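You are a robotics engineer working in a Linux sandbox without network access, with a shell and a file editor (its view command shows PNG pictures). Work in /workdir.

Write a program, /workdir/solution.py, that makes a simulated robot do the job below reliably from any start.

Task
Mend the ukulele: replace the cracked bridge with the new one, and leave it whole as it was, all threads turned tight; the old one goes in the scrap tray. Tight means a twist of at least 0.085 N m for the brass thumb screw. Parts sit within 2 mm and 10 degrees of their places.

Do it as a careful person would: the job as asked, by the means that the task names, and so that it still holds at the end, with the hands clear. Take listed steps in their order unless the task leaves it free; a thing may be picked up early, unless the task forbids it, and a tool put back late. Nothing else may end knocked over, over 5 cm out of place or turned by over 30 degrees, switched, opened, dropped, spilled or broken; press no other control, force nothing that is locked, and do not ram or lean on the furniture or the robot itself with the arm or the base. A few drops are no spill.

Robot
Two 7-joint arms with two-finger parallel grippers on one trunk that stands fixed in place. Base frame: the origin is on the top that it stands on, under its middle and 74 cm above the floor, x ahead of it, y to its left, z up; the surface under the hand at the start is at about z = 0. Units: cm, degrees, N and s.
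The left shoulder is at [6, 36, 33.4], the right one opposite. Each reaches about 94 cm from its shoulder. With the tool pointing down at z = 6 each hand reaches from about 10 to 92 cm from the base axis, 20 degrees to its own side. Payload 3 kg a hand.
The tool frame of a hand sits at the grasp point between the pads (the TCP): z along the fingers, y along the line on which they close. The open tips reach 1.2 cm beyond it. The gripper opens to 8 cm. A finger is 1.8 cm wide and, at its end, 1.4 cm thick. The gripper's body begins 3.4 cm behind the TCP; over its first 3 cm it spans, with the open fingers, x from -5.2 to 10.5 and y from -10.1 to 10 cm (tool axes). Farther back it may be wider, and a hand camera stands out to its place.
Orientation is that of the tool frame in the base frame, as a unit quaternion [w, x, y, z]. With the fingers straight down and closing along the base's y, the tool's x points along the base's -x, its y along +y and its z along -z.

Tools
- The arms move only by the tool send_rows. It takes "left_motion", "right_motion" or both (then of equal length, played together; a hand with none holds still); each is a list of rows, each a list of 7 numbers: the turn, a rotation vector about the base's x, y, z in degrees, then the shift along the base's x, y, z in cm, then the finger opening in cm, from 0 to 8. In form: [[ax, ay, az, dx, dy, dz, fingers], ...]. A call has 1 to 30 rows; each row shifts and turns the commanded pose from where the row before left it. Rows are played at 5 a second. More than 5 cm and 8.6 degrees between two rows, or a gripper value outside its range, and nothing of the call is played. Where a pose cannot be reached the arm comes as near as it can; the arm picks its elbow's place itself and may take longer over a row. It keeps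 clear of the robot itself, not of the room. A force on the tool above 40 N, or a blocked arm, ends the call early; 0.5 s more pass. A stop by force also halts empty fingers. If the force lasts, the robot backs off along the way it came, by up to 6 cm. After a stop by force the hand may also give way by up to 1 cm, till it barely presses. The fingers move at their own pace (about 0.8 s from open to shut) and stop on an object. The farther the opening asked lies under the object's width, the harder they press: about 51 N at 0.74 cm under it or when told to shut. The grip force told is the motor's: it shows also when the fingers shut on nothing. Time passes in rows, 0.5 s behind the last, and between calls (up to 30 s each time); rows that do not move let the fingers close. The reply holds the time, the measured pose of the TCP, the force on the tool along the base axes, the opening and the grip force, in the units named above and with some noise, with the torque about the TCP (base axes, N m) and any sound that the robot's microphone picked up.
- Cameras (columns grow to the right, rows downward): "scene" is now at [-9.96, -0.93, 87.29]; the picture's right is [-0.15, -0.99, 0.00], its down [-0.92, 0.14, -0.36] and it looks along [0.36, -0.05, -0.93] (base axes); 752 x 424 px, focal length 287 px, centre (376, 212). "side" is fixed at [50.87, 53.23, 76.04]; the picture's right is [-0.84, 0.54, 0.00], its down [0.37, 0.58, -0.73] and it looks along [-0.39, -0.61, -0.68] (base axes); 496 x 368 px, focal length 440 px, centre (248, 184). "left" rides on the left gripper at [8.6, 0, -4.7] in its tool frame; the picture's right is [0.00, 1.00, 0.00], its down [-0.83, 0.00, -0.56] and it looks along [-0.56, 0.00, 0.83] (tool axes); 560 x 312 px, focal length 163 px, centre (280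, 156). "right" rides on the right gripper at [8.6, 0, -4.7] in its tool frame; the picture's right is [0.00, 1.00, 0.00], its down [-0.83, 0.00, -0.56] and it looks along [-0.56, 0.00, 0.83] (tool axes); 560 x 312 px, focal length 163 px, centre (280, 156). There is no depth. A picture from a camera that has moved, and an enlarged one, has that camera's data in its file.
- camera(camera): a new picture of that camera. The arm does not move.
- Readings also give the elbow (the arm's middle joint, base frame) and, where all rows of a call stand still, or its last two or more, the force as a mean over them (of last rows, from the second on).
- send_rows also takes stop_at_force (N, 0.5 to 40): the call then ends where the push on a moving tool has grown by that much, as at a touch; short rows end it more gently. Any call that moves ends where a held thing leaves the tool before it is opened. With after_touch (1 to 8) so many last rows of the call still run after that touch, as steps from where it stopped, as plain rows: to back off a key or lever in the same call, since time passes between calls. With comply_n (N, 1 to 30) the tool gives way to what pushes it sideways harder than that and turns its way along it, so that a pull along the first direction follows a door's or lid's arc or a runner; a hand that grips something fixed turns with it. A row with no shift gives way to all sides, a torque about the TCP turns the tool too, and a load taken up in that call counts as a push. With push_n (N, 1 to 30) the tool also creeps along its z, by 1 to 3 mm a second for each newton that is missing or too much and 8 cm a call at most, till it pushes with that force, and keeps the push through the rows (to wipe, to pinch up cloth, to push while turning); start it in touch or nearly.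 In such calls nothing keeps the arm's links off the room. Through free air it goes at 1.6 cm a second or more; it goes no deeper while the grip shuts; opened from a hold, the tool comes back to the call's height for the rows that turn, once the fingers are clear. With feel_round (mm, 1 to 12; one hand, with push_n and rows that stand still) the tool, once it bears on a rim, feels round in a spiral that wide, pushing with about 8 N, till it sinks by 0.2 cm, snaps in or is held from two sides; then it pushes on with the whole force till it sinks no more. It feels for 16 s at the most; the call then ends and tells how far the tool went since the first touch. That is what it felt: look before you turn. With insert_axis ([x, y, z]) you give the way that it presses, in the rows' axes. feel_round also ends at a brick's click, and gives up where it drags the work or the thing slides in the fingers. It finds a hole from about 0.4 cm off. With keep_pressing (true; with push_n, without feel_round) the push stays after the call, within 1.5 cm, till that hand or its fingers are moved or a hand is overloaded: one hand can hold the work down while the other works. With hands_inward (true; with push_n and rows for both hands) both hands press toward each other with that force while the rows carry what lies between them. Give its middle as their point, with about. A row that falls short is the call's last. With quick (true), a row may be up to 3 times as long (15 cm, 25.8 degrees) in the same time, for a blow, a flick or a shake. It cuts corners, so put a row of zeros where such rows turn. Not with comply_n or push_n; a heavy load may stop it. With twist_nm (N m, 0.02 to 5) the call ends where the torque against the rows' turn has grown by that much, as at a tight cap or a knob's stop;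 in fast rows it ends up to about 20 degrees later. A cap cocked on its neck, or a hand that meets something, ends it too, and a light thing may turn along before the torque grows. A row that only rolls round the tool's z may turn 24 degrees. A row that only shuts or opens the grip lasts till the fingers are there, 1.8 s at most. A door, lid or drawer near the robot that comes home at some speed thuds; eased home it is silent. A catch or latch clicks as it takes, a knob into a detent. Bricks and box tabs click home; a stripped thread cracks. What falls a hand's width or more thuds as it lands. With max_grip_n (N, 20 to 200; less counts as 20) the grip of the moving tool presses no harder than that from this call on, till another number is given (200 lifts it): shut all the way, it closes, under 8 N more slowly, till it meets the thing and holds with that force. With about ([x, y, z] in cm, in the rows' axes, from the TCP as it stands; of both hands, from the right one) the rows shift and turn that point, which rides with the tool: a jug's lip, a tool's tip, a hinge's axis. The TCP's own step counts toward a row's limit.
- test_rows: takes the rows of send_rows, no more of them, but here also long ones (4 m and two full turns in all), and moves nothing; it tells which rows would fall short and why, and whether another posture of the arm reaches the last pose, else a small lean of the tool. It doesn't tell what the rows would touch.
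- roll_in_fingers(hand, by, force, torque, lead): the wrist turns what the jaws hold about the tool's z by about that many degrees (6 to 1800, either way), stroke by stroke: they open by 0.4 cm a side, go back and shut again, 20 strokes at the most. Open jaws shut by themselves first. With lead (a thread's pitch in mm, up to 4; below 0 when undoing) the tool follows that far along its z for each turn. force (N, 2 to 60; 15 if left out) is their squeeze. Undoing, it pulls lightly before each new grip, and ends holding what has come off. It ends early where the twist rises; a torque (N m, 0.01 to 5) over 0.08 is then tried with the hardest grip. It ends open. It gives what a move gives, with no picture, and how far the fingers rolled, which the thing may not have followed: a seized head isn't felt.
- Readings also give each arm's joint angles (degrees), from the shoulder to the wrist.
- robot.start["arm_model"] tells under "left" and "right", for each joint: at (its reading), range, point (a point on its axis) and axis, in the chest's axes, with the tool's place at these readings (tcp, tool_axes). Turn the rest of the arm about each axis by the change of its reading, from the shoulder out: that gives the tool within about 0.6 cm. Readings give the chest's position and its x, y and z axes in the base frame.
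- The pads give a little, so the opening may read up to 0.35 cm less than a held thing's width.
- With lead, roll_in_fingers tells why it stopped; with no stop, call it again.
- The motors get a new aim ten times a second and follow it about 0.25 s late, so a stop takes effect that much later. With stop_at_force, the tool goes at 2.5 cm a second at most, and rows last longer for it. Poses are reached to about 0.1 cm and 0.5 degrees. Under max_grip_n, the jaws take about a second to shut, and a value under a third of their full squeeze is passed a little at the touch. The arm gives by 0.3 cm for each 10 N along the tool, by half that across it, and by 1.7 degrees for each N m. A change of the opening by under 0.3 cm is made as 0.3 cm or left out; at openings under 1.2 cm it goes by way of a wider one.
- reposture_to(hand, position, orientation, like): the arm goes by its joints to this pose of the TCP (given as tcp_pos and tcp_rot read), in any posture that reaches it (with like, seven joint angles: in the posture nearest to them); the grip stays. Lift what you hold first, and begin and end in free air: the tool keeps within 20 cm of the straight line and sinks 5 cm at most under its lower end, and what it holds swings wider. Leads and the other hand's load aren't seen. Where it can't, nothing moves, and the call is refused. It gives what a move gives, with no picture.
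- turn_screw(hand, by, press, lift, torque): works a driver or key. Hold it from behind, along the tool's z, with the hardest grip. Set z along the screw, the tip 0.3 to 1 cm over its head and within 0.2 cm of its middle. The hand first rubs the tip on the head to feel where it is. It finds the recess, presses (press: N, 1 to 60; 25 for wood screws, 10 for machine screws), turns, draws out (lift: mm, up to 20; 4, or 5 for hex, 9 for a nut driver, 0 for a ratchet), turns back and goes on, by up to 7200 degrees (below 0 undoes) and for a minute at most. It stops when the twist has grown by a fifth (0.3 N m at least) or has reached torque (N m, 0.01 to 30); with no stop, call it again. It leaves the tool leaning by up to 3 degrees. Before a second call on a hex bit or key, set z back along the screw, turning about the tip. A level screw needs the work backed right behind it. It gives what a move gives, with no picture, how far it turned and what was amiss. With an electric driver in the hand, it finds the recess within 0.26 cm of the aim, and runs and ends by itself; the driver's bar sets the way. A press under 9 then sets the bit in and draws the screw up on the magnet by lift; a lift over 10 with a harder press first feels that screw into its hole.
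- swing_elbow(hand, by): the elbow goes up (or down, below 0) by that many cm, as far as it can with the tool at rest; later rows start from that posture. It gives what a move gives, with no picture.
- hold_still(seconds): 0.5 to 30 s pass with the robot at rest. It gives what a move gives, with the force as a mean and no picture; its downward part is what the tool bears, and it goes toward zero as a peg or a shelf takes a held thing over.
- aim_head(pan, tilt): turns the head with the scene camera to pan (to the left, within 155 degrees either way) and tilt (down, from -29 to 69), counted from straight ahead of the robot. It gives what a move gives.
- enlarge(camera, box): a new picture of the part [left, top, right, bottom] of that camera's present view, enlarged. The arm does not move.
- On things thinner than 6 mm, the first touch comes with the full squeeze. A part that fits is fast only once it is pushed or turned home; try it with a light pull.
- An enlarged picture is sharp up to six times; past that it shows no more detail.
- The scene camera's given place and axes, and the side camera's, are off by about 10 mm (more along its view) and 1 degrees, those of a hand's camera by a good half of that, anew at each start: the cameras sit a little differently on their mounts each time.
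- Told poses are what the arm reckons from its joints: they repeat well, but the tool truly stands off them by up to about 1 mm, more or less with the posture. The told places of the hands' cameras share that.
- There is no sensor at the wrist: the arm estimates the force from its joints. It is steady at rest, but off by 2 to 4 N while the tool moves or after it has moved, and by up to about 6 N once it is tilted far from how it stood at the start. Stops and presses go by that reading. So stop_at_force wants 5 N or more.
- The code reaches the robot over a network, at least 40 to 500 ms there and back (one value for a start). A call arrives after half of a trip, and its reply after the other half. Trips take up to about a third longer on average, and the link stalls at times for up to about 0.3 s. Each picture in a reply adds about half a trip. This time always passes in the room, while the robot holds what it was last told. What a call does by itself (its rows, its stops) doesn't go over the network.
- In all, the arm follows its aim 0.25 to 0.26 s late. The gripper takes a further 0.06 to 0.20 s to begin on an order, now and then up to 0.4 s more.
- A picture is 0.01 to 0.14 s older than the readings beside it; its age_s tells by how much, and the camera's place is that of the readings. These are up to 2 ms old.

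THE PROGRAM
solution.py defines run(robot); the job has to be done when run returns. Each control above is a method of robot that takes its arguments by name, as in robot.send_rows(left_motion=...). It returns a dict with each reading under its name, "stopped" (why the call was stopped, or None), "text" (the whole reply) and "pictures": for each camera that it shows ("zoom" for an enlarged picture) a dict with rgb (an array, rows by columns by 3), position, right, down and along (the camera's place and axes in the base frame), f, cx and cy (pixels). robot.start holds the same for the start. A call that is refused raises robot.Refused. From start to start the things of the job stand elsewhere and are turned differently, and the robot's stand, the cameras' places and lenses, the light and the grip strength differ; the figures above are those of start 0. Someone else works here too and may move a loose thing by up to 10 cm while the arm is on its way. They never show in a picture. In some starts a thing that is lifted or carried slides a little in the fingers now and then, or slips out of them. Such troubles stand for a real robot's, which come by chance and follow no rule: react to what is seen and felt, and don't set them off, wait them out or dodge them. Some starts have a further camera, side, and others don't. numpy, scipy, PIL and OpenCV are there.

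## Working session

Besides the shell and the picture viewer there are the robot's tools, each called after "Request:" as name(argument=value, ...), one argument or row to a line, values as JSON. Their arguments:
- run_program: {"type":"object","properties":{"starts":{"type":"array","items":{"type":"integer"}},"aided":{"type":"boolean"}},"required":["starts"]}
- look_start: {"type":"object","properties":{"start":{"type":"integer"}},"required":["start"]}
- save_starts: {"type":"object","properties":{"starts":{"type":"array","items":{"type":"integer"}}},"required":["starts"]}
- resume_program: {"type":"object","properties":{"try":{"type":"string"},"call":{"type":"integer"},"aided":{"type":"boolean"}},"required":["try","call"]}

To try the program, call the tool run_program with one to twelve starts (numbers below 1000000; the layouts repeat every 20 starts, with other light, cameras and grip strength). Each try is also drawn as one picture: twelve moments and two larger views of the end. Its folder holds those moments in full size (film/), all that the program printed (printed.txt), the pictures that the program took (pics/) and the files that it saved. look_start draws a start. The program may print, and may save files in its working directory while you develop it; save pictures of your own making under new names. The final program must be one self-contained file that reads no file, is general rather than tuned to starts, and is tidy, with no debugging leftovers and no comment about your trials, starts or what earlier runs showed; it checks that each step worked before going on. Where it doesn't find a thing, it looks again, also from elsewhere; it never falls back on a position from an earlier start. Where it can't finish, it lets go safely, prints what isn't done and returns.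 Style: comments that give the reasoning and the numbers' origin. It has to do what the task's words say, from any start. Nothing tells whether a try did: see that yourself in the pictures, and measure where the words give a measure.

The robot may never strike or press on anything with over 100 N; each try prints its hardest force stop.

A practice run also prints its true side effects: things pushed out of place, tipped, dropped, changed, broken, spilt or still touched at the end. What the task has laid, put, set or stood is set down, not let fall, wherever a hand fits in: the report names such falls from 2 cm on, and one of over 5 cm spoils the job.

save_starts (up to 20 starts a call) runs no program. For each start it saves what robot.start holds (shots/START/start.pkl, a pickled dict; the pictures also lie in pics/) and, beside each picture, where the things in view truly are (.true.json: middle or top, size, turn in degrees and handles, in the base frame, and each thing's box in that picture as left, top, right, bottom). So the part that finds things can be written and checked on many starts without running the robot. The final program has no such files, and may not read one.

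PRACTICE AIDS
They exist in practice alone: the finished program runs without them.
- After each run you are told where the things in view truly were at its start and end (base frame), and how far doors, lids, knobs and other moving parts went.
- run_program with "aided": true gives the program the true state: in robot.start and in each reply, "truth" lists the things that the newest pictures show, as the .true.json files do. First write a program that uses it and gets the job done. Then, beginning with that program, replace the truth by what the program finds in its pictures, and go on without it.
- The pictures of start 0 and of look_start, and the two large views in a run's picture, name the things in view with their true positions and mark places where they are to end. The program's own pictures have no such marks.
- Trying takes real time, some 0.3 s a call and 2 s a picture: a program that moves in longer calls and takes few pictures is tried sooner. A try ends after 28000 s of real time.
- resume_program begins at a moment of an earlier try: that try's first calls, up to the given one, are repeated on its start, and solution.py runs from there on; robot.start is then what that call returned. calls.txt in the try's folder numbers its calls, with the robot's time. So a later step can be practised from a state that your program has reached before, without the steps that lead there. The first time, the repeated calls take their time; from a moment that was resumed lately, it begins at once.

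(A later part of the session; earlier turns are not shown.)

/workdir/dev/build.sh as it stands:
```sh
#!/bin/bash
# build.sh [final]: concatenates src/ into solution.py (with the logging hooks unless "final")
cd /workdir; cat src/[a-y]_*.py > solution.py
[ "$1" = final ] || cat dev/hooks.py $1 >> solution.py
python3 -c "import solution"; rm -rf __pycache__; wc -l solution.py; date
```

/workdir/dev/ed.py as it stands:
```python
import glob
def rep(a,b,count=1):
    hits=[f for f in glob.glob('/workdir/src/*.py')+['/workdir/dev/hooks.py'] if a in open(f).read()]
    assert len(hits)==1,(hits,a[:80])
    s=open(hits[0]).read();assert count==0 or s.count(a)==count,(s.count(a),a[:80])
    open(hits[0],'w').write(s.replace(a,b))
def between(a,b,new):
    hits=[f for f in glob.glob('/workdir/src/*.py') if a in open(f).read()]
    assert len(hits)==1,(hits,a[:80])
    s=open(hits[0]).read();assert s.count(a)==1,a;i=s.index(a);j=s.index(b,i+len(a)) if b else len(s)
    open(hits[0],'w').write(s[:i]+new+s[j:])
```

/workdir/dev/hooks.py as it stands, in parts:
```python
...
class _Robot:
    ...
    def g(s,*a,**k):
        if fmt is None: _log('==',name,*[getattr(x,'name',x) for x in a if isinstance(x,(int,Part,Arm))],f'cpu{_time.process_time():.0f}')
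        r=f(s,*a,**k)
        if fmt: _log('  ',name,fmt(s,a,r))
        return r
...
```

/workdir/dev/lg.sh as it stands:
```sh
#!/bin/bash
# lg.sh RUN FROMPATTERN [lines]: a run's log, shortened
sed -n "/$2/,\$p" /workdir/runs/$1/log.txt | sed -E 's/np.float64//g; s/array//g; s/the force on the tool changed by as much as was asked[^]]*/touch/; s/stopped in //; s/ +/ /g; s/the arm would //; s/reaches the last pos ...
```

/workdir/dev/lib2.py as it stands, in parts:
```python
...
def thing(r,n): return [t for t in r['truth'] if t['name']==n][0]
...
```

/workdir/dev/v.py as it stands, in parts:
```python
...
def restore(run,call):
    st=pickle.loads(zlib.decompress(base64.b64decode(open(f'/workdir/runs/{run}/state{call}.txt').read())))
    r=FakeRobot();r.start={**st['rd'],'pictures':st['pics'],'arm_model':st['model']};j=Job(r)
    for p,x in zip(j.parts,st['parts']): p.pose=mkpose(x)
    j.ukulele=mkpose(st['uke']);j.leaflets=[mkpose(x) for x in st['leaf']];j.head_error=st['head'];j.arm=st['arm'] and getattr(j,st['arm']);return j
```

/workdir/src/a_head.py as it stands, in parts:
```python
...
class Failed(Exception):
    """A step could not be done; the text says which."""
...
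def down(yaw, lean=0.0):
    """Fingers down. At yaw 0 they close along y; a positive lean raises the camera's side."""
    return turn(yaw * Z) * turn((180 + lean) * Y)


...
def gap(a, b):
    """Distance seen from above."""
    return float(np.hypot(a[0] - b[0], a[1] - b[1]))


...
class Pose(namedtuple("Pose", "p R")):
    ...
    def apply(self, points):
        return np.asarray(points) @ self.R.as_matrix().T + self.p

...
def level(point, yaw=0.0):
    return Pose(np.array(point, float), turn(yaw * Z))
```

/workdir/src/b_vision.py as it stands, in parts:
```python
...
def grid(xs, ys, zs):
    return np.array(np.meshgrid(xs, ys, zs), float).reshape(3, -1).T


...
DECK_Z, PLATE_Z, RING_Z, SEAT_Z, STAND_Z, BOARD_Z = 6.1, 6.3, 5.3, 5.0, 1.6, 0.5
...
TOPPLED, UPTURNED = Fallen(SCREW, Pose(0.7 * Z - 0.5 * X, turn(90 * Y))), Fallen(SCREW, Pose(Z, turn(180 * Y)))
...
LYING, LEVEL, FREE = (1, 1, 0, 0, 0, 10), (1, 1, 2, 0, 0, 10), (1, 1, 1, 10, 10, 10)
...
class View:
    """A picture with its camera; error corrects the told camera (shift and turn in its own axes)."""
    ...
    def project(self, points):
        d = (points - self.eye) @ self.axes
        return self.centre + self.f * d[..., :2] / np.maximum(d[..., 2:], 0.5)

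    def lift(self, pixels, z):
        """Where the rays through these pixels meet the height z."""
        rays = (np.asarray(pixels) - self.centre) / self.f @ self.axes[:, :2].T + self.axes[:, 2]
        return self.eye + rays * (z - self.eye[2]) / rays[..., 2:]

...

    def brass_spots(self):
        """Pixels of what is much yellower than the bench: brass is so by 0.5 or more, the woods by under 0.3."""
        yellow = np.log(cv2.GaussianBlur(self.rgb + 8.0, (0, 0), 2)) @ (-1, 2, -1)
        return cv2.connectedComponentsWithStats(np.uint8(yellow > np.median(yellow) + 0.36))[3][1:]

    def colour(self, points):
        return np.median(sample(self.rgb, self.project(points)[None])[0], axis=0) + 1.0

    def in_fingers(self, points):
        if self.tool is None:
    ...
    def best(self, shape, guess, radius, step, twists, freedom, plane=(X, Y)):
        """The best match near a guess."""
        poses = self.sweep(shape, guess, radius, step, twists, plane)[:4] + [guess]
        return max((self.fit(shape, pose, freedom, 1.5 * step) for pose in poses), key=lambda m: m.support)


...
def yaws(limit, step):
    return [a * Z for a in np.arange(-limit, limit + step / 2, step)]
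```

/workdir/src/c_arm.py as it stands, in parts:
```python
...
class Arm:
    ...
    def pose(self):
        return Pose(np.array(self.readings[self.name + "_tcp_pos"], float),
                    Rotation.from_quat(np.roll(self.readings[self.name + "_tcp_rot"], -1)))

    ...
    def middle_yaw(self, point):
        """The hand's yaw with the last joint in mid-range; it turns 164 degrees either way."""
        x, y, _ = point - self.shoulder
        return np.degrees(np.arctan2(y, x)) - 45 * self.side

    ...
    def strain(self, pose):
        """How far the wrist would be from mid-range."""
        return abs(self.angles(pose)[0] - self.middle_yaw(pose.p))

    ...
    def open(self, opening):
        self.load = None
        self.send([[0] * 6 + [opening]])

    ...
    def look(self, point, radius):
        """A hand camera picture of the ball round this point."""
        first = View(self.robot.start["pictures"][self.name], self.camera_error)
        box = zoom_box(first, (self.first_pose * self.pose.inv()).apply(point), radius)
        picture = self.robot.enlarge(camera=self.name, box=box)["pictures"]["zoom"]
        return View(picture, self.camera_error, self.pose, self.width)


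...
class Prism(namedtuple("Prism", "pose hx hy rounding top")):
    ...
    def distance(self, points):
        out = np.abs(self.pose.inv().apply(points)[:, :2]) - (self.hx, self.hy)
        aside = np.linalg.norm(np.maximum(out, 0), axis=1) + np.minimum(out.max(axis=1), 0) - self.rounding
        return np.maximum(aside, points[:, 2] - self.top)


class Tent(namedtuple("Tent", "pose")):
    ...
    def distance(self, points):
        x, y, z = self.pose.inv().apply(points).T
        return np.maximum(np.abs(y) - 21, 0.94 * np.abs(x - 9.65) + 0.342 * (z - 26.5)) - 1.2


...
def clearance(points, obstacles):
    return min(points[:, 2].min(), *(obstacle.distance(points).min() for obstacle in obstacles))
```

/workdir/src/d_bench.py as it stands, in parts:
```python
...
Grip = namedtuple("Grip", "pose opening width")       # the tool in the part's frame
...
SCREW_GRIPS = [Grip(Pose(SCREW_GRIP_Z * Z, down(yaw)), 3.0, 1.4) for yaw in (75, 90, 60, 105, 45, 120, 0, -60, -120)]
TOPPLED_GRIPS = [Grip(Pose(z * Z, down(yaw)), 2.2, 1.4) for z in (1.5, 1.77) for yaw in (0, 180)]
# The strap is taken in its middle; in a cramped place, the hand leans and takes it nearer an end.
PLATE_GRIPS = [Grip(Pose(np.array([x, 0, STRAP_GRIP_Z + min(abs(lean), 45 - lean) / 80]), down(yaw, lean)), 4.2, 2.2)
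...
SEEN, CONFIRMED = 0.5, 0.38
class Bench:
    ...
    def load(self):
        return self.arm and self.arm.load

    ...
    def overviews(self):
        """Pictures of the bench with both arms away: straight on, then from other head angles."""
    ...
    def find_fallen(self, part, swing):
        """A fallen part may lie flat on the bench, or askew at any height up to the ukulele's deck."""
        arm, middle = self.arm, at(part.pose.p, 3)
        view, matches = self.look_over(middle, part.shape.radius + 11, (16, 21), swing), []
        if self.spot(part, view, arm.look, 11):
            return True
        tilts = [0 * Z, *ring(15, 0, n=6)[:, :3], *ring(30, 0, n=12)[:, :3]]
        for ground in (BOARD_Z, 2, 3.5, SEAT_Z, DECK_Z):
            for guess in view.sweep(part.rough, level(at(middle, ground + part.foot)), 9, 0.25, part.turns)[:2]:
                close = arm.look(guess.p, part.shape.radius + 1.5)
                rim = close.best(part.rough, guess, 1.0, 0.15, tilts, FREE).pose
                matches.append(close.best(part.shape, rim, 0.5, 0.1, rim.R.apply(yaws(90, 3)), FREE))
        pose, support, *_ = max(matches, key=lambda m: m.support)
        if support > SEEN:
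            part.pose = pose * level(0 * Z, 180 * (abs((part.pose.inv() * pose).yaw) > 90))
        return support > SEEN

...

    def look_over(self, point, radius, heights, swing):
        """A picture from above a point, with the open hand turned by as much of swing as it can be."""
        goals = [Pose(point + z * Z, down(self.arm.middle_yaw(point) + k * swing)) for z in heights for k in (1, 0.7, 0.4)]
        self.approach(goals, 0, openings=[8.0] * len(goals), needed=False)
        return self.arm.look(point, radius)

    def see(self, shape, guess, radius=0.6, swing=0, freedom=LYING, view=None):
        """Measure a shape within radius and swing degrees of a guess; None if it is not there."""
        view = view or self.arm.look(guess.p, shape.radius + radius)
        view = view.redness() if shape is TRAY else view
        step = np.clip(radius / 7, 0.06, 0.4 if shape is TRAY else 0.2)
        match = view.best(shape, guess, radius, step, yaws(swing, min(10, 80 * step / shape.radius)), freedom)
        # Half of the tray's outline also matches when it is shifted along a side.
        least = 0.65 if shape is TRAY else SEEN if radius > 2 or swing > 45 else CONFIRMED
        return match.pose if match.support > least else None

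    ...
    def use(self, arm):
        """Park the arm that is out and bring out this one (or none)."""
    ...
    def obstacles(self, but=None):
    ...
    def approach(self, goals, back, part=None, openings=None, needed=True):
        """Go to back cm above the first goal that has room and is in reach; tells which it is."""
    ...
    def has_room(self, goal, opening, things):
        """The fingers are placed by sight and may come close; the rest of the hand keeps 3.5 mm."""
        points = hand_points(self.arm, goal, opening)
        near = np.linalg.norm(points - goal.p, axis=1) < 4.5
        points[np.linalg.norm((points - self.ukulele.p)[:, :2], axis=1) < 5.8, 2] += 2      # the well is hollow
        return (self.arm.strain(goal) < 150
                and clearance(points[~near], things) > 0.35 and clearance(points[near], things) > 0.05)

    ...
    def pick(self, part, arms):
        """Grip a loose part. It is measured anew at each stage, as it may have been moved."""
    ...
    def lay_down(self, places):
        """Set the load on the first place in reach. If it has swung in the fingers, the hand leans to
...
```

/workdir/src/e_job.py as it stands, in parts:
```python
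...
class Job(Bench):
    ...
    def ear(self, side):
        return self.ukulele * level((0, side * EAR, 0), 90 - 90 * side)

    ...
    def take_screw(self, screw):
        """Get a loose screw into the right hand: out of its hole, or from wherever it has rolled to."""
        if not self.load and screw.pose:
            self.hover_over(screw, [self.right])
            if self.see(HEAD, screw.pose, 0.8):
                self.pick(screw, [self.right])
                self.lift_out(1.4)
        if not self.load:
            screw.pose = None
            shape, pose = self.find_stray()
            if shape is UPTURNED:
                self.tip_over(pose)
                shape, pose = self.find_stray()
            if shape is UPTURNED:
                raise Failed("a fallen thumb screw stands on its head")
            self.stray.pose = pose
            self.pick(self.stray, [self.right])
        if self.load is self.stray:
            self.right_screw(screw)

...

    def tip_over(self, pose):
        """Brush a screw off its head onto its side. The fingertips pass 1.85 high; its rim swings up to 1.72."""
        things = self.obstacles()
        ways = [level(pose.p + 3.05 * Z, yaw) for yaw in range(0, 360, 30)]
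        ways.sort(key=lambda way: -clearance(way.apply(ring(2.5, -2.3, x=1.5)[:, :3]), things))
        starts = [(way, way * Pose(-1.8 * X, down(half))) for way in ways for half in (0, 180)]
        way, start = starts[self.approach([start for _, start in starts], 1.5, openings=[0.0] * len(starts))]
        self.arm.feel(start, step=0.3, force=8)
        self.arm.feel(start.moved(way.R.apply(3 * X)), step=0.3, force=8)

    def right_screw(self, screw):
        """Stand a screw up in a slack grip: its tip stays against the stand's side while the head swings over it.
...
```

Request:
run_program(
  starts=[120,121,123,124,127,129,131,132],
  aided=true,
)

```text
start 120: the program ran to its end; ended at 349 s after 134 calls; force stops 0; side effects: none; picture: runs/032_start120/film.png
truly, at the start (base frame, cm): new bridge middle [32.1, 17.3, 0.8], turned -45.0 degrees; cover plate middle [22.0, -2.0, 6.6], turned -90.0 degrees; brass thumb screw middle [22.0, 5.3, 6.2], turned -90.0 degrees; brass thumb screw middle [22.0, -9.3, 6.2], turned -90.0 degrees; cracked bridge middle [22.0, -2.0, 5.8], turned -90.0 degrees; scrap tray top [14.0, -25.5, 0.4], turned 90.0 degrees; resonator leaflet middle [50.5, -17.6, 13.3], turned -95.0 degrees; polish bottle middle [27.5, -53.5, 4.1], turned -90.0 degrees; resonator ukulele middle [22.0, -17.7, 3.9], turned -90.0 degrees
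truly, at the end (base frame, cm): new bridge middle [32.1, 17.3, 0.8], turned -45.0 degrees; cover plate middle [22.0, -2.0, 6.6], turned -90.0 degrees; brass thumb screw middle [26.2, 16.1, 0.7], turned -105.0 degrees; brass thumb screw middle [22.0, -9.3, 6.2], turned -90.0 degrees; cracked bridge middle [22.0, -2.0, 5.8], turned -90.0 degrees; scrap tray top [14.0, -25.5, 0.4], turned 90.0 degrees
Could not stow0: the thumb screw has slipped out of the fingers
Could not stow0: no hand can get at the fallen thumb screw
Could not stow0: no hand can get at the fallen thumb screw
Could not stow0: no hand can get at the fallen thumb screw
Not done: stow0; fetch0; unthread; stow1; fetch1; unthread; stow2

start 121: the program ran to its end; ended at 833 s after 439 calls; force stops 3, the hardest at 61 N; side effects: none; picture: runs/032_start121/film.png
truly, at the start (base frame, cm): new bridge middle [42.0, 22.9, 0.8], turned -127.0 degrees; cover plate middle [32.0, -2.0, 6.6], turned -90.0 degrees; brass thumb screw middle [32.0, 5.3, 6.2], turned -90.0 degrees; brass thumb screw middle [32.0, -9.3, 6.2], turned -90.0 degrees; cracked bridge middle [32.0, -2.0, 5.8], turned -90.0 degrees; scrap tray top [24.0, -25.5, 0.4], turned 90.0 degrees; resonator leaflet middle [60.8, -18.1, 13.3], turned -88.0 degrees; polish bottle middle [37.5, -53.5, 4.1], turned -90.0 degrees; black screw coil middle [42.5, 39.0, 0.6], turned -90.0 degrees; scrap tray middle [24.0, -25.5, 1.1], turned -90.0 degrees; resonator ukulele middle [32.0, -17.7, 3.9], turned -90.0 degrees; oil vial middle [31.0, -54.5, 3.0], turned -90.0 degrees; pickup leaflet middle [62.9, 50.0, 13.3], turned -90.0 degrees; duster middle [53.9, -64.3, 2.5], its own corners [[55.1, -54.6, 0.1],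 [50.9, -63.3, 0.1], [53.8, -70.9, 0.1], [52.7, -60.4, 4.2]], 16% lying open; open nickel cover middle [43.0, 50.0, 0.9], turned -90.0 degrees; blue wax tin middle [32.5, -62.0, 1.5], turned -90.0 degrees
truly, at the end (base frame, cm): new bridge middle [42.0, 22.9, 0.8], turned -127.0 degrees; cover plate middle [32.0, -1.9, 6.6], turned -90.0 degrees; brass thumb screw middle [31.9, 9.3, 1.3], turned 31.0 degrees; brass thumb screw middle [32.1, -9.2, 6.2], turned -90.0 degrees; cracked bridge middle [32.0, -1.9, 5.8], turned -90.0 degrees; scrap tray top [24.0, -25.5, 0.4], turned 90.0 degrees
Could not stow0: the thumb screw has slipped out of the fingers
Could not fetch0: the thumb screw has slipped out of the fingers
Could not stow1: the thumb screw has slipped out of the fingers
Could not fetch1: the thumb screw has slipped out of the fingers
Could not fetch1: the right arm did not get through (stopped in row 18 (right hand): the force on the tool passed its limit at 61 N (the readings are from after the stop); the commanded pose is now the measured one)
Could not fetch1: the right arm did not get through (stopped in row 18 (right hand): the force on the tool passed its limit at 43 N (the readings are from after the stop); the commanded pose is now the measured one)
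Could not fetch1: the right arm did not get through (stopped in row 18 (right hand): the force on the tool passed its limit at 40 N (the readings are from after the stop); the commanded pose is now the measured one)
Not done: fetch1; unthread; stow2

start 123: the program ran to its end; ended at 451 s after 216 calls; force stops 3, the hardest at 40 N; side effects: none; picture: runs/032_start123/film.png
truly, at the start (base frame, cm): new bridge middle [27.7, 20.9, 0.8], turned 159.0 degrees; cover plate middle [22.0, 3.0, 6.6], turned -90.0 degrees; brass thumb screw middle [22.0, 10.3, 6.2], turned -90.0 degrees; brass thumb screw middle [22.0, -4.3, 6.2], turned -90.0 degrees; scrap tray top [14.0, -20.5, 0.4], turned 90.0 degrees; resonator leaflet middle [46.0, 6.8, 13.3], turned -95.0 degrees; pickup leaflet middle [52.9, 55.0, 13.3], turned -90.0 degrees; black screw coil middle [32.5, 44.0, 0.6], turned -90.0 degrees; resonator ukulele middle [22.0, -12.7, 3.9], turned -90.0 degrees
truly, at the end (base frame, cm): new bridge middle [27.7, 20.9, 0.8], turned 159.0 degrees; cover plate middle [22.1, 3.0, 6.6], turned -90.0 degrees; brass thumb screw middle [21.4, 18.0, 0.7], turned -11.0 degrees; brass thumb screw middle [22.1, -4.3, 6.2], turned -90.0 degrees; scrap tray top [14.0, -20.5, 0.4], turned 90.0 degrees
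Could not stow0: the thumb screw has slipped out of the fingers
Could not stow0: the right arm did not get through (stopped in row 7 (right hand): the force on the tool passed its limit at 40 N (the readings are from after the stop); the commanded pose is now the measured one)
Could not stow0: the right arm did not get through (stopped in row 7 (right hand): the force on the tool passed its limit at 40 N (the readings are from after the stop); the commanded pose is now the measured one)
Could not stow0: the right arm did not get through (stopped in row 7 (right hand): the force on the tool passed its limit at 40 N (the readings are from after the stop); the commanded pose is now the measured one)
Not done: stow0; fetch0; unthread; stow1; fetch1; unthread; stow2

start 124: the program ran to its end; ended at 714 s after 355 calls; force stops 1, the hardest at 40 N; side effects: none; picture: runs/032_start124/film.png
truly, at the start (base frame, cm): new bridge middle [33.8, 16.3, 0.8], turned -15.0 degrees; cover plate middle [32.0, -2.0, 6.6], turned -90.0 degrees; brass thumb screw middle [32.0, 5.3, 6.2], turned -90.0 degrees; brass thumb screw middle [32.0, -9.3, 6.2], turned -90.0 degrees; cracked bridge middle [32.0, -2.0, 5.8], turned -90.0 degrees; scrap tray top [24.0, -25.5, 0.4], turned 90.0 degrees; resonator leaflet middle [53.8, -2.1, 13.3], turned -88.0 degrees; resonator ukulele middle [32.0, -17.7, 3.9], turned -90.0 degrees; scrap tray middle [24.0, -25.5, 1.1], turned -90.0 degrees; polish bottle middle [37.5, -53.5, 4.1], turned -90.0 degrees; black screw coil middle [42.5, 39.0, 0.6], turned -90.0 degrees; oil vial middle [31.0, -54.5, 3.0], turned -90.0 degrees; pickup leaflet middle [62.9, 50.0, 13.3], turned -90.0 degrees
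truly, at the end (base frame, cm): new bridge middle [33.8, 16.3, 0.8], turned -15.0 degrees; cover plate middle [32.0, -2.1, 6.6], turned -90.0 degrees; brass thumb screw middle [29.1, 11.3, 0.7], turned 11.0 degrees; brass thumb screw middle [32.0, -9.3, 6.2], turned -90.0 degrees; cracked bridge middle [32.0, -2.1, 5.8], turned -90.0 degrees; scrap tray top [24.0, -25.5, 0.4], turned 90.0 degrees
Could not stow0: the thumb screw has slipped out of the fingers
Could not stow0: the right arm did not get through (stopped in row 18 (right hand): the force on the tool passed its limit at 40 N (the readings are from after the stop); the commanded pose is now the measured one)
Could not stow0: a fallen thumb screw is not in sight
Could not stow0: a fallen thumb screw is not in sight
Not done: stow0; fetch0; unthread; stow1; fetch1; unthread; stow2

start 127: the program ran to its end; ended at 292 s after 133 calls; force stops 0; side effects: none; picture: runs/032_start127/film.png
truly, at the start (base frame, cm): new bridge middle [31.2, 20.3, 0.8], turned 81.0 degrees; cover plate middle [22.0, -2.0, 6.6], turned -90.0 degrees; brass thumb screw middle [22.0, 5.3, 6.2], turned -90.0 degrees; brass thumb screw middle [22.0, -9.3, 6.2], turned -90.0 degrees; cracked bridge middle [22.0, -2.0, 5.8], turned -90.0 degrees; scrap tray top [14.0, -25.5, 0.4], turned 90.0 degrees; resonator leaflet middle [47.6, -11.0, 13.3], turned -79.0 degrees; resonator ukulele middle [22.0, -17.7, 3.9], turned -90.0 degrees
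truly, at the end (base frame, cm): new bridge middle [31.2, 20.3, 0.8], turned 81.0 degrees; cover plate middle [22.0, -2.0, 6.6], turned -90.0 degrees; brass thumb screw middle [18.8, 15.3, 0.7], turned 16.0 degrees; brass thumb screw middle [22.0, -9.3, 6.2], turned -90.0 degrees; cracked bridge middle [22.0, -2.0, 5.8], turned -90.0 degrees; scrap tray top [14.0, -25.5, 0.4], turned 90.0 degrees
Could not stow0: the thumb screw has slipped out of the fingers
Could not stow0: no hand can get at the fallen thumb screw
Could not stow0: no hand can get at the fallen thumb screw
Could not stow0: no hand can get at the fallen thumb screw
Not done: stow0; fetch0; unthread; stow1; fetch1; unthread; stow2

start 129: the program ran to its end; ended at 364 s after 281 calls; force stops 0; side effects: none; picture: runs/032_start129/film.png
truly, at the start (base frame, cm): new bridge middle [29.3, 23.1, 0.8], turned -155.0 degrees; cover plate middle [27.0, -2.0, 6.6], turned -90.0 degrees; brass thumb screw middle [27.0, 5.3, 6.2], turned -90.0 degrees; brass thumb screw middle [27.0, -9.3, 6.2], turned -90.0 degrees; cracked bridge middle [27.0, -2.0, 5.8], turned -90.0 degrees; scrap tray top [19.0, -25.5, 0.4], turned 90.0 degrees; resonator leaflet middle [54.8, 0.1, 13.3], turned -83.0 degrees; polish bottle middle [32.5, -53.5, 4.1], turned -90.0 degrees; duster middle [48.9, -64.3, 2.5], its own corners [[50.1, -54.6, 0.1], [45.9, -63.3, 0.1], [48.8, -70.9, 0.1], [47.7, -60.4, 4.2]], 16% lying open; pickup leaflet middle [57.9, 50.0, 13.3], turned -90.0 degrees
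truly, at the end (base frame, cm): new bridge middle [29.3, 23.1, 0.8], turned -155.0 degrees; cover plate middle [27.0, -2.0, 6.6], turned -90.0 degrees; brass thumb screw middle [16.1, 26.5, 1.1], turned -83.0 degrees; brass thumb screw middle [27.0, -9.3, 6.2], turned -90.0 degrees; cracked bridge middle [27.0, -2.0, 5.8], turned -90.0 degrees; scrap tray top [19.0, -25.5, 0.4], turned 90.0 degrees
Could not stow0: the thumb screw has slipped out of the fingers
Could not stow0: the right hand cannot get to [17. 28.  3.]
Could not stow0: the right hand cannot get to [17. 28.  3.]
Could not stow0: the right hand cannot get to [17. 28.  3.]
Not done: stow0; fetch0; unthread; stow1; fetch1; unthread; stow2

start 131: the program ran to its end; ended at 395 s after 172 calls; force stops 0; side effects: none; picture: runs/032_start131/film.png
truly, at the start (base frame, cm): new bridge middle [42.0, 17.2, 0.8], turned 131.0 degrees; cover plate middle [27.0, 3.0, 6.6], turned -90.0 degrees; brass thumb screw middle [27.0, 10.3, 6.2], turned -90.0 degrees; brass thumb screw middle [27.0, -4.3, 6.2], turned -90.0 degrees; cracked bridge middle [27.0, 3.0, 5.8], turned -90.0 degrees; scrap tray top [19.0, -20.5, 0.4], turned 90.0 degrees; resonator leaflet middle [48.3, -10.5, 13.3], turned -92.0 degrees; black screw coil middle [37.5, 44.0, 0.6], turned -90.0 degrees; pickup leaflet middle [57.8, 55.0, 13.3], turned -90.0 degrees
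truly, at the end (base frame, cm): new bridge middle [42.0, 17.2, 0.8], turned 131.0 degrees; cover plate middle [27.0, 3.0, 6.6], turned -90.0 degrees; brass thumb screw middle [27.8, 22.7, 0.7], turned 101.0 degrees; brass thumb screw middle [27.0, -4.3, 6.2], turned -90.0 degrees; cracked bridge middle [27.0, 3.0, 5.8], turned -90.0 degrees; scrap tray top [19.0, -20.5, 0.4], turned 90.0 degrees
Could not stow0: the thumb screw has slipped out of the fingers
Could not stow0: a fallen thumb screw stands on its head
Could not stow0: no hand can get at the fallen thumb screw
Could not stow0: no hand can get at the fallen thumb screw
Not done: stow0; fetch0; unthread; stow1; fetch1; unthread; stow2

start 132: the program ran to its end; ended at 310 s after 134 calls; force stops 0; side effects: none; picture: runs/032_start132/film.png
truly, at the start (base frame, cm): new bridge middle [33.4, 22.4, 0.8], turned -15.0 degrees; cover plate middle [27.0, 3.0, 6.6], turned -90.0 degrees; brass thumb screw middle [27.0, 10.3, 6.2], turned -90.0 degrees; brass thumb screw middle [27.0, -4.3, 6.2], turned -90.0 degrees; cracked bridge middle [27.0, 3.0, 5.8], turned -90.0 degrees; scrap tray top [19.0, -20.5, 0.4], turned 90.0 degrees; resonator leaflet middle [51.2, -3.3, 13.3], turned -89.0 degrees; pickup leaflet middle [57.9, 55.0, 13.3], turned -90.0 degrees; black screw coil middle [37.5, 44.0, 0.6], turned -90.0 degrees; open nickel cover middle [38.0, 55.0, 0.9], turned -90.0 degrees
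truly, at the end (base frame, cm): new bridge middle [38.0, 30.8, 0.8], turned -18.0 degrees; cover plate middle [27.0, 3.0, 6.6], turned -90.0 degrees; brass thumb screw middle [28.0, 18.7, 0.7], turned 11.0 degrees; brass thumb screw middle [27.0, -4.3, 6.2], turned -90.0 degrees; cracked bridge middle [27.0, 3.0, 5.8], turned -90.0 degrees; scrap tray top [19.0, -20.5, 0.4], turned 90.0 degrees
Could not stow0: the thumb screw has slipped out of the fingers
Could not stow0: no hand can get at the fallen thumb screw
Could not stow0: no hand can get at the fallen thumb screw
Could not stow0: no hand can get at the fallen thumb screw
Not done: stow0; fetch0; unthread; stow1; fetch1; unthread; stow2
```

```bash
cd /workdir && dev/build.sh >/dev/null; for r in 120 127 132 131; do echo "=== $r"; dev/lg.sh 032_start$r "SIMDROP" 16 | grep -v "HEAD\|send_rows\|slipped" | cut -c1-150; done; echo === 123;  dev/lg.sh 032_start123 "SIMDROP" 24 | cut -c1-190
```

```text
=== 120
246#80 SIMDROP stow0 4 [15.26 18.46 10.48]
252#84 approach (0, 'right', ([21.98, 5.24, 13.32]), ([78., 0., -0., 0.]), [65, 4, 4, 149, -1, 27, -9])
276#96 approach (0, 'right', ([25.06, 16.23, 7.52]), ([115., 0., 0., 0.]), [62, 26, 7, 126, -6, 28, -41])
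276#97 m054_TOPPLED r 1.5 ly [25.8 15.94 0.5 ] y165.2 t0.0 s0.55 ([26.2, 16.1, 0.7], -105.0, 90)
276#97 m055_UPTURNED r 1.5 ly [25.88 15.87 0.5 ] y0.0 t0.0 s0.27 ([26.2, 16.1, 0.7], -105.0, 90)
280#99 approach (0, 'right', ([25.28, 16.42, 7.06]), ([115., -0., 0., 0.]), [62, 27, 8, 125, -7, 28, -41])
280#100 m056_TOPPLED r 1.5 ly [25.65 16.24 0. ] y165.5 t0.0 s0.78 ([26.2, 16.1, 0.7], -105.0, 90)
280#100 m057_UPTURNED r 1.5 ly [25.77 16.15 0. ] y-0.0 t0.0 s0.23 ([26.2, 16.1, 0.7], -105.0, 90)
280#100 == pick fallen thumb screw cpu46
280#100 approach (None, 'right', ([25.28, 16.42, 7.06]), ([115., -0., 0., 0.]), [62, 27, 8, 125, -7, 28, -41])
280#100 XXXX Failed('no hand can get at the fallen thumb screw') ['stow_screw', 'take_screw', 'pick', 'hover_over']
304#111 approach (0, 'right', ([25.06, 16.23, 7.54]), ([115., -0., 0., 0.]), [62, 26, 7, 125, -6, 29, -40])
304#112 m059_TOPPLED r 1.5 ly [25.81 15.92 0.5 ] y164.9 t0.0 s0.54 ([26.2, 16.1, 0.7], -105.0, 90)
304#112 m060_UPTURNED r 1.5 ly [25.89 15.85 0.5 ] y0.0 t0.0 s0.28 ([26.2, 16.1, 0.7], -105.0, 90)
=== 127
210#79 SIMDROP stow0 3 [16.1 18.53 12.9 ]
215#83 approach (0, 'right', ([22.04, 5.33, 13.26]), ([100., -0., -0., -0.]), [62, 4, 6, 148, -2, 28, -30])
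234#95 approach (0, 'right', ([18.88, 14.89, 7.56]), ([121., -0., 0., 0.]), [66, 23, 8, 132, -7, 26, -40])
234#96 m054_TOPPLED r 1.5 ly [19.21 14.44 0.5 ] y-73.6 t0.0 s0.59 ([18.8, 15.3, 0.7], 16.0, 90)
234#96 m055_UPTURNED r 1.5 ly [19.32 14.23 0.5 ] y-0.0 t0.0 s0.43 ([18.8, 15.3, 0.7], 16.0, 90)
238#98 approach (0, 'right', ([19.14, 14.88, 6.94]), ([121., 0., -0., 0.]), [66, 24, 9, 132, -9, 25, -39])
238#99 m056_TOPPLED r 1.5 ly [18.97 14.75 0. ] y-73.6 t0.0 s0.73 ([18.8, 15.3, 0.7], 16.0, 90)
238#99 m057_UPTURNED r 1.5 ly [18.93 14.95 0. ] y-0.0 t0.0 s0.34 ([18.8, 15.3, 0.7], 16.0, 90)
238#99 == pick fallen thumb screw cpu51
238#99 approach (None, 'right', ([19.14, 14.88, 6.94]), ([121., 0., -0., 0.]), [66, 24, 9, 132, -9, 25, -39])
238#99 XXXX Failed('no hand can get at the fallen thumb screw') ['stow_screw', 'take_screw', 'pick', 'hover_over']
256#110 approach (0, 'right', ([18.88, 14.76, 7.51]), ([121., -0., -0., -0.]), [67, 23, 8, 132, -8, 26, -39])
256#111 m059_TOPPLED r 1.5 ly [19.18 14.44 0.5 ] y-73.6 t0.0 s0.60 ([18.8, 15.3, 0.7], 16.0, 90)
256#111 m060_UPTURNED r 1.5 ly [19.3 14.23 0.5 ] y-0.0 t0.0 s0.44 ([18.8, 15.3, 0.7], 16.0, 90)
=== 132
223#80 SIMDROP stow0 2 [22.14 20.04 12.99]
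228#84 approach (0, 'right', ([27.01, 10.39, 13.26]), ([88., 0., -0., -0.]), [65, 13, 0, 136, 0, 31, -22])
248#96 approach (0, 'right', ([27.73, 18.26, 7.57]), ([113., -0., -0., -0.]), [61, 30, 7, 119, -7, 31, -40])
248#97 m054_TOPPLED r 1.5 ly [28.13 17.9 0.5 ] y-79.1 t0.0 s0.62 ([28.0, 18.7, 0.7], 11.0, 90)
248#97 m055_UPTURNED r 1.5 ly [28.06 18.11 0.5 ] y0.0 t0.0 s0.40 ([28.0, 18.7, 0.7], 11.0, 90)
251#99 approach (0, 'right', ([27.88, 18.33, 6.96]), ([113., -0., -0., -0.]), [60, 31, 8, 119, -8, 31, -40])
251#100 m056_TOPPLED r 1.5 ly [28. 18.25 0. ] y-79.6 t0.0 s0.85 ([28.0, 18.7, 0.7], 11.0, 90)
251#100 m057_UPTURNED r 1.5 ly [27.93 18.41 0. ] y0.0 t0.0 s0.49 ([28.0, 18.7, 0.7], 11.0, 90)
251#100 == pick fallen thumb screw cpu52
251#100 approach (None, 'right', ([27.88, 18.33, 6.96]), ([113., -0., -0., -0.]), [60, 31, 8, 119, -8, 31, -40])
251#100 XXXX Failed('no hand can get at the fallen thumb screw') ['stow_screw', 'take_screw', 'pick', 'hover_over']
271#111 approach (0, 'right', ([27.67, 18.13, 7.44]), ([113., -0., -0., 0.]), [61, 30, 7, 120, -7, 31, -40])
271#112 m059_TOPPLED r 1.5 ly [28.12 17.89 0.5 ] y-79.2 t0.0 s0.60 ([28.0, 18.7, 0.7], 11.0, 90)
271#112 m060_UPTURNED r 1.5 ly [28.2 17.63 0.5 ] y0.0 t0.0 s0.38 ([28.0, 18.7, 0.7], 11.0, 90)
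=== 131
228#80 SIMDROP stow0 4 [21.05 23.53 10.51]
233#84 approach (0, 'right', ([26.9 , 10.28, 13.29]), ([74., 0., -0., -0.]), [68, 13, -3, 136, 1, 31, -9])
254#96 approach (0, 'right', ([26.3 , 22.41, 7.52]), ([116., 0., 0., 0.]), [62, 34, 8, 112, -8, 35, -40])
254#97 m054_TOPPLED r 1.5 ly [26.64 21.77 0.5 ] y-62.8 t0.0 s0.43 ([26.3, 22.4, 1.1], 118.0, 180)
254#97 m055_UPTURNED r 1.5 ly [26.41 22.15 0.5 ] y0.1 t0.0 s0.58 ([26.3, 22.4, 1.1], 118.0, 180)
257#99 approach (0, 'right', ([26.56, 22.64, 7.07]), ([115., -0., 0., 0.]), [62, 35, 9, 110, -9, 35, -39])
257#100 m056_TOPPLED r 1.5 ly [26.38 22.29 0. ] y-63.9 t0.0 s0.49 ([26.3, 22.4, 1.1], 118.0, 180)
257#100 m057_UPTURNED r 1.5 ly [26.3 22.45 0. ] y-0.1 t0.0 s0.88 ([26.3, 22.4, 1.1], 118.0, 180)
264#102 approach (0, 'right', ([24.49, 22.5 , 4.45]), ([ 0., -0., 0., -0.]), [81, 37, -9, 111, 10, 32, 66])
291#115 approach (0, 'right', ([26.07, 22.46, 7.54]), ([116., -0., 0., 0.]), [62, 34, 9, 111, -8, 35, -39])
291#116 m059_TOPPLED r 1.5 ly [26.41 21.75 0.5 ] y-62.9 t0.0 s0.38 ([26.1, 22.4, 1.1], 117.0, 180)
291#116 m060_UPTURNED r 1.5 ly [26.18 22.12 0.5 ] y0.1 t0.0 s0.63 ([26.1, 22.4, 1.1], 117.0, 180)
294#118 approach (0, 'right', ([26.33, 22.54, 7. ]), ([116., 0., -0., 0.]), [62, 35, 9, 111, -10, 34, -39])
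294#119 m061_TOPPLED r 1.5 ly [26.14 22.27 0. ] y-65.8 t0.0 s0.49 ([26.1, 22.4, 1.1], 117.0, 180)
=== 123
219#80 SIMDROP stow0 2 [17.56 20.14 12.96]
220#81 XXXX Failed('the thumb screw has slipped out of the fingers') ['stow_screw', 'over_hole', 'approach', '_mv2', 'send', 'call']
224#84 approach (0, 'right', ([22.15, 10.43, 13.24]), ([86., 0., 0., 0.]), [68, 11, 3, 139, -1, 30, -15])
224#85 m052_HEAD r 0.8 ly [21.84 9.58 6.79] y-4.1 t0.0 s0.17
243#96 approach (0, 'right', ([20.95, 16.28, 7.49]), ([119., -0., 0., 0.]), [65, 25, 8, 128, -7, 28, -40])
243#97 m054_TOPPLED r 1.5 ly [20.9 16.88 0.5 ] y114.2 t0.0 s0.20 ([21.1, 16.4, 1.1], -27.0, 180)
243#97 m055_UPTURNED r 1.5 ly [21.24 16.11 0.5 ] y0.0 t0.0 s0.50 ([21.1, 16.4, 1.1], -27.0, 180)
247#99 approach (0, 'right', ([21.14, 16.32, 7.05]), ([119., 0., 0., -0.]), [64, 26, 9, 128, -8, 27, -39])
247#100 m056_TOPPLED r 1.5 ly [20.92 14.11 0. ] y-135.1 t0.0 s0.19 ([21.1, 16.4, 1.1], -27.0, 180)
247#100 m057_UPTURNED r 1.5 ly [21.05 16.51 0. ] y-0.0 t0.0 s0.45 ([21.1, 16.4, 1.1], -27.0, 180)
253#102 approach (3, 'right', ([21.17, 16.28, 12.97]), ([229., 0., -0., 0.]), [44, 20, 29, 128, -17, 35, -143])
253#103 m058_TOPPLED r 1.5 ly [20.4 15.77 0. ] y-131.2 t0.0 s0.28 ([21.1, 16.4, 1.1], -27.0, 180)
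253#103 m059_UPTURNED r 1.5 ly [21.05 16.46 0. ] y-0.1 t0.0 s0.80 ([21.1, 16.4, 1.1], -27.0, 180)
262#105 approach (0, 'right', ([20.95, 14.68, 4.57]), ([90., 0., 0., 0.]), [68, 28, 5, 130, -6, 22, -13])
288#118 approach (0, 'right', ([ 42.65, -51.89, 7.5 ]), ([22., 0., 0., 0.]), [19, 13, -37, 154, 27, 17, -65])
288#119 m061_TOPPLED r 1.5 ly [ 44.64 -53.05 0.5 ] y93.2 t0.0 s0.24
288#119 m062_UPTURNED r 1.5 ly [ 44.19 -53.88 0.5 ] y0.0 t0.0 s0.12
291#121 approach (0, 'right', ([ 42.86, -52.07, 7.01]), ([21., 0., -0., 0.]), [22, 15, -38, 154, 33, 17, -69])
291#122 m063_TOPPLED r 1.5 ly [ 44.9 -54.11 0. ] y-83.4 t0.0 s0.17
291#122 m064_UPTURNED r 1.5 ly [ 44.87 -54.32 0. ] y0.0 t0.0 s0.17
312#136 short: short: row 13, 14, 15, 16, 17, 18, 19 (row 13: meet the robot's body; short by 2.7 cm and 2.0 degrees; another pos
319#138 approach (0, 'right', ([ 29.29, -51.12, 7.6 ]), ([12., -0., -0., 0.]), [-104, -33, 96, 169, 80, 34, -97])
319#139 m067_TOPPLED r 1.5 ly [ 27.89 -49.57 0.5 ] y-73.9 t0.0 s0.30
319#139 m068_UPTURNED r 1.5 ly [ 28.64 -49.15 0.5 ] y0.0 t0.0 s0.17
```

```bash
cd /workdir && dev/lg.sh 032_start121 "SIMDROP" 400 | grep -v "HEAD\|UPTURNED.*s0.[0-4]\|TOPPLED.*s0.[0-3]\|approach\|line_up\|HOLE\|thread" | cut -c1-165 | head -75
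```

```text
226#81 SIMDROP stow0 5 [25.84 18.46 8.1 ]
252#98 m054_TOPPLED r 1.5 ly [24.6 22.44 0.5 ] y-61.5 t0.0 s0.49 ([24.1, 23.3, 0.7], 24.0, 90)
255#101 m056_TOPPLED r 1.5 ly [24.31 22.76 0. ] y-65.7 t0.0 s0.83 ([24.1, 23.3, 0.7], 24.0, 90)
255#101 == pick fallen thumb screw cpu52
259#104 m058_TOPPLED r 1.5 ly [24.3 22.76 0. ] y-65.8 t0.0 s0.84 ([24.1, 23.3, 0.7], 24.0, 90)
262#106 m059_TOPPLED r 0.4 ly [24.3 22.78 0. ] y-65.7 t0.0 s0.81 ([24.1, 23.3, 0.7], 24.0, 90)
267#108 shut (([24.31, 22.77, 1.54]), 1.25, 19.1)
283#117 shut (([25.94, 11.57, 3.59]), 1.25, 28.6)
283#118 m060_SCREW r 1.0 free [25.87 11.44 2.02] y15.4 t19.0 s0.89 ([26.0, 11.4, 2.0], 74.0, 18)
283#118 measure_load (([0.13, 0.07, 1.57]), ([ -2.4 , -18.84, -0.41]))
286#121 m061_STAND r 1.4 ly [25.94 16.48 0. ] y-0.1 t0.0 s0.74
288#123 m062_SCREW r 1.0 free [25.92 18.33 3.4 ] y15.0 t18.0 s0.84 ([26.0, 18.4, 3.4], 74.0, 18)
288#123 measure_load (([0.17, 0.03, 1.57]), ([ -0.95, -18.98, 8.31]))
299#130 ! send_rows ['row 17 (right hand): touch] [25.95, 19.12, 3.01] [0.0, -2.6, 1.4] 1.25
299#130 set_down ((-0.02), '[25.9 18.45 1.58] y6.3 t0.2')
302#133 #### STEP fetch0
306#136 == pick thumb screw cpu54
316#143 shut (([25.84, 18.37, 3.05]), 1.28, 29.1)
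320#146 SIMDROP fetch0 3 [28.87 11.74 12.97]
325#151 == pick thumb screw cpu54
336#158 shut (([26.09, 18.42, 3.14]), 1.25, 28.8)
342#163 m071_SCREW r 1.0 free [32.03 5.36 8.13] y0.1 t0.2 s0.87 ([32.1, 5.4, 8.1], 70.0, 0)
342#163 measure_load (([-0.03, 0.02, 1.52]), ([ 0.1 , 0.03, -0.09]))
350#169 ! send_rows ['row 11 (right hand): touch] [31.97, 5.31, 8.32] [-2.1, -0.7, 2.2] 1.25
350#169 set_down ((-0.02), '[31.95 5.35 6.8 ] y-0.1 t0.2')
363#174 #### STEP stow1
367#177 == pick thumb screw cpu56
377#184 shut (([31.9 , 5.33, 8.24]), 1.28, 27.9)
381#187 SIMDROP stow1 1 [28.86 11.89 12.94]
386#192 == pick thumb screw cpu56
396#199 shut (([31.93, 5.33, 8.21]), 1.25, 27.9)
400#203 m079_STAND r 1.4 ly [25.96 16.47 0. ] y-0.2 t0.0 s0.74
402#205 m080_SCREW r 1.0 free [25.9 18.56 3.36] y-0.6 t3.3 s0.85 ([26.0, 18.6, 3.3], -74.0, 3)
402#205 measure_load (([ 0.05, -0.01, 1.45]), ([1.99, 2.87, 0.18]))
411#210 ! send_rows ['row 18 (right hand): touch] [25.98, 18.43, 3.1] [-0.1, -0.8, 1.8] 1.25
411#210 set_down ((0.05), '[25.94 18.45 1.65] y-0.5 t0.1')
414#213 #### STEP fetch1
417#216 == pick thumb screw cpu57
427#223 shut (([25.98, 18.61, 3.02]), 1.28, 28.4)
431#226 SIMDROP fetch1 5 [31.97 5.15 12.99]
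511#277 short: short: row 12, 13, 14, 15, 16, 17, 18 (row 12: meet the robot's body; short by 1.0 cm and 2.0 degrees; another pos
558#298 ! send_rows ['row 18 (right hand): the force on the tool passed its limit at 61 N (the readings are from after th'] [33.32, -57.22, 9.42] [-1.7, -2.1, 4.6] 8
558#298 XXXX Failed('the right arm did not get through (row 18 (right hand): the force on the tool passed its limit at 61 N (the readings are from after the stop); t
641#343 m127_TOPPLED r 1.5 ly [31.46 9.67 0.5 ] y120.5 t0.0 s0.60 ([31.9, 9.3, 1.3], 31.0, 93)
648#347 short: short: row 12, 13, 14, 15, 16, 17, 18 (row 12: meet the robot's body; short by 1.0 cm and 2.0 degrees; another pos
696#368 ! send_rows ['row 18 (right hand): the force on the tool passed its limit at 43 N (the readings are from after th'] [33.1, -56.99, 9.36] [-1.6, -0.8, 2.5] 8.
696#368 XXXX Failed('the right arm did not get through (row 18 (right hand): the force on the tool passed its limit at 43 N (the readings are from after the stop); t
772#414 short: short: row 12, 13, 14, 15, 16, 17, 18 (row 12: meet the robot's body; short by 1.1 cm and 2.0 degrees; another pos
820#435 ! send_rows ['row 18 (right hand): the force on the tool passed its limit at 40 N (the readings are from after th'] [32.9, -56.99, 9.43] [-2.9, 0.4, 5.3] 8.0
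820#435 XXXX Failed('the right arm did not get through (row 18 (right hand): the force on the tool passed its limit at 40 N (the readings are from after the stop); t
820#435 #### STEP get the hands clear
```

```bash
cd /workdir/dev && cat > e1.py <<'EOF'
from ed import *
between('''        if not self.load:
            screw.pose = None
''','''    def tip_over(self, pose):''','''        if self.load is not screw:
            screw.pose = None
            self.recover_screw(screw)

    def recover_screw(self, screw):
        """A fallen screw can be stood up only from lying, in an upright grip across its head."""
        stray, plain = self.stray, TOPPLED_GRIPS[:2]
        for _ in range(5):
            if not self.load:
                shape, stray.pose = self.find_stray()
                if shape is UPTURNED:
                    self.tip_over(stray.pose)
                    continue
                self.pick(stray, [self.right, self.left])
            if self.arm is self.right and any(stray.grip is grip for grip in plain):
                return self.right_screw(screw)
            things = self.obstacles()
            places = [level(spot, yaw) for spot in self.stand.pose.apply(grid((6, 9, -6, 12), (4, 1, -3), 0))
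                      if all(thing.distance(spot[None]) > 1 for thing in things) for yaw in range(0, 360, 30)]
            self.lay_down([place for place in places if any(
                self.right.strain(place * grip.pose) < 90 and self.has_room(place * grip.pose, 3.5, things)
                for grip in plain)] + [stray.pose])
        raise Failed("a fallen thumb screw cannot be stood up")

    def find_stray(self):
        """Find a fallen screw: the head camera shows what is brass, the hand's whether that is it and how it lies."""
        things, others = self.obstacles(), [screw.pose.p for screw in self.screws.values() if screw.pose]
        for _, view in self.overviews():
            spots = [[view.lift(pixel, z + 0.7) - 0.7 * Z for z in (0, BOARD_Z, STAND_Z, DECK_Z, PLATE_Z)]
                     for pixel in view.brass_spots() if all(gap(view.lift(pixel, p[2] + 0.7), p) > 1.2 for p in others)]
            spots = [[p for p in spot if abs(clearance(p[None], things)) < 0.8 and gap(p, self.ear(1).p) < 30]
                     for spot in spots]
            for spot in sorted(filter(None, spots), key=lambda spot: gap(spot[0], self.stand.pose.p))[:4]:
                self.use(self.right)
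                for swing in (0, 110, -110):
                    self.go_over(spot[0], (13, 18), swing)
                    views = [(level(p), self.right.look(p, 3.5)) for p in spot]
                    shape, match = max(((shape, close.best(shape, guess, 1.5, 0.1, yaws(limit, 10), LYING))
                                        for guess, close in views for shape, limit in ((TOPPLED, 180), (UPTURNED, 0))),
                                       key=lambda found: found[1].support)
                    if match.support > SEEN:
                        return shape, match.pose
                    if match.support < 0.3:
                        break
        raise Failed("a fallen thumb screw is not in sight")

''')
between('''    def look_over(self''','''    def see(self, shape, guess,''','''    def go_over(self, point, heights, swing):
        """Get a view from above, with the open hand turned by as much of swing as it can be."""
        yaw = self.arm.middle_yaw(point)
        goals = [Pose(point + z * Z, down(yaw + k * swing)) for z in heights for k in (1, 0.7, 0.4)]
        self.approach(goals, 0, openings=[8.0] * len(goals), needed=False)

''')
rep('''        view, matches = self.look_over(middle, part.shape.radius + 11, (16, 21), swing), []
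''','''        self.go_over(middle, (16, 21), swing)
        view, matches = arm.look(middle, part.shape.radius + 11), []
''')
rep('''TOPPLED_GRIPS = [Grip(Pose(z * Z, down(yaw)), 2.2, 1.4) for z in (1.5, 1.77) for yaw in (0, 180)]
''','''# A toppled screw is taken across its head; next to something, by its ends with the pads' edge.
TOPPLED_GRIPS = [Grip(Pose(np.array([x, y, 1.45 + lean / 100]), down(yaw + half, lean)), width + 0.8, width)
                 for lean in (0, 12) for x, y, yaw, width in ((0, 0, 0, 1.4), *((-0.5, y, 90, 2.05) for y in (0, 0.5, -0.5)))
                 for half in (0, 180)]
''')
rep('''The fingertips pass 1.85 high''','''The fingertips pass 1.78 high''')
rep('''level(pose.p + 3.05 * Z, yaw)''','''level(pose.p + 2.98 * Z, yaw)''')
EOF
python3 e1.py && cat > t20.py <<'EOF'
from v import *
import re
for r,p,yaw in (('120',(25.65,16.24,0),165.5),('127',(18.97,14.75,0),-73.6),('132',(28,18.25,0),-79.6),('131',(27.8,22.7,0),11),('123',(21.3,17.5,0),-101),('124',(29.2,10.8,0),-79),('121',(31.5,9.6,.5),120)):
    run='032_start'+r;call=sorted(int(re.findall(r'state(\d+)',f)[0]) for f in glob.glob(f'/workdir/runs/{run}/state*'))[-1]
    j=restore(run,call);j.arm=j.right;pose=level(p,yaw);th=j.obstacles()
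    print(r,[i for i,g in enumerate(TOPPLED_GRIPS) if j.has_room(pose*g.pose,g.opening,th)])
    if r in('123','124','121'):
      for f in sorted(glob.glob(f'/workdir/runs/{run}/o*.pkl'))[-3:]:
        d=pickle.load(open(f,'rb'));v=View(d['view'],d['error']);px=v.project(np.array(p)+.7*Z)
        yellow=np.log(cv2.GaussianBlur(v.rgb+8.0,(0,0),2))@(-1,2,-1);yellow-=np.median(yellow);x,y=map(int,px)
        print('   ',yellow[y-8:y+9,x-8:x+9].max().round(2),len(v.brass_spots()),np.linalg.norm(v.brass_spots()-px,axis=1).min())
EOF
python3 t20.py
```

```text
120 [2, 4, 6, 7, 10, 11, 12, 13, 14, 15]
127 []
132 [9]
131 [2, 4, 6, 10, 12, 14]
123 [0, 9]
    0.29 3 168.7141399780242
    0.34 2 172.53170803610246
    0.34 4 173.20355898565393
124 [9]
    0.48 5 6.511632589204919
    0.52 2 6.510909883198276
    0.54 4 6.113572588302668
121 []
    0.53 2 1.526728808685396
    0.55 2 2.099124495140445
    0.58 5 1.1460516829589054
```

```bash
cd /workdir/dev && cat > e1.py <<'EOF'
from ed import *
between('''    def brass_spots(self):''','''    def colour(self, points):''','''    def brass_spots(self):
        """Pixels that are yellower than all round them, the yellowest first."""
        yellow = np.log(cv2.GaussianBlur(self.rgb + 8.0, (0, 0), 2)) @ (-1, 2, -1)
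        around = np.ones((21, 21))      # about twice a screw's size
        yellow -= cv2.morphologyEx(yellow, cv2.MORPH_OPEN, around)
        peaks = (yellow == cv2.dilate(yellow, around)) & (yellow > 0.15)
        return np.argwhere(peaks)[np.argsort(-yellow[peaks]), ::-1]

''')
rep('''sorted(filter(None, spots), key=lambda spot: gap(spot[0], self.stand.pose.p))[:4]''','''islice(filter(None, spots), 3)''')
EOF
python3 e1.py && cat > t20.py <<'EOF'
from v import *
import re
for run in sorted(glob.glob('/workdir/runs/032*')+glob.glob('/workdir/runs/02[789]*')+glob.glob('/workdir/runs/030*')):
    out=[]
    for f in sorted(glob.glob(f'{run}/o*.pkl'))[2:]:
        d=pickle.load(open(f,'rb'));v=View(d['view'],d['error'])
        T=[t for t in d['truth'] if 'thumb' in t['name'] and 'centre' in t];c=[t['centre'] for t in d['truth'] if 'cover plate' in t['name'] and 'centre' in t]
        fallen=[t for t in T if t.get('tilt',0)>30]
        if not fallen or not c: continue
        px=v.project(np.array(fallen[0]['centre']));S=v.brass_spots()
        S=[s for s in S if gap(v.lift(s,.7),np.array(c[0])+7.3*Y)<30 and all(np.linalg.norm(v.project(np.array(t['centre'])+.7*Z)-s)>8 for t in T if t not in fallen)]
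        k=[i for i,s in enumerate(S) if np.linalg.norm(s-px)<10];out.append((k[0] if k else None,len(S)))
    print(run[-12:],out[:10])
EOF
python3 t20.py
```

```text
027_start120 []
027_start121 []
027_start123 []
027_start125 []
027_start127 []
027_start129 []
027_start131 []
027_start132 []
028_start121 [(0, 10), (0, 15), (0, 11), (0, 11), (0, 13), (0, 11)]
028_start123 [(0, 11), (0, 10), (0, 13), (0, 12), (0, 9), (0, 10)]
028_start125 [(0, 9), (0, 8), (0, 8), (0, 9)]
028_start131 []
029_start125 []
030_start125 [(0, 8), (0, 9), (0, 8), (0, 9), (0, 10), (1, 9)]
032_start120 [(0, 7), (0, 7), (0, 9)]
032_start121 [(0, 12), (0, 12), (0, 14), (0, 12), (0, 12), (0, 13), (0, 9), (0, 14), (0, 13), (0, 11)]
032_start123 [(0, 11), (0, 10), (0, 9), (1, 11), (0, 12), (0, 12), (0, 10), (0, 13), (0, 10), (0, 14)]
032_start124 [(0, 13), (1, 16), (0, 16), (0, 12), (1, 14), (0, 14), (0, 14), (0, 11), (0, 17)]
032_start127 [(1, 10), (0, 9), (0, 9)]
032_start129 [(0, 10), (0, 12), (0, 11)]
032_start131 [(0, 10), (0, 12), (0, 9), (0, 12), (0, 11)]
032_start132 [(0, 11), (0, 11), (0, 11)]
```

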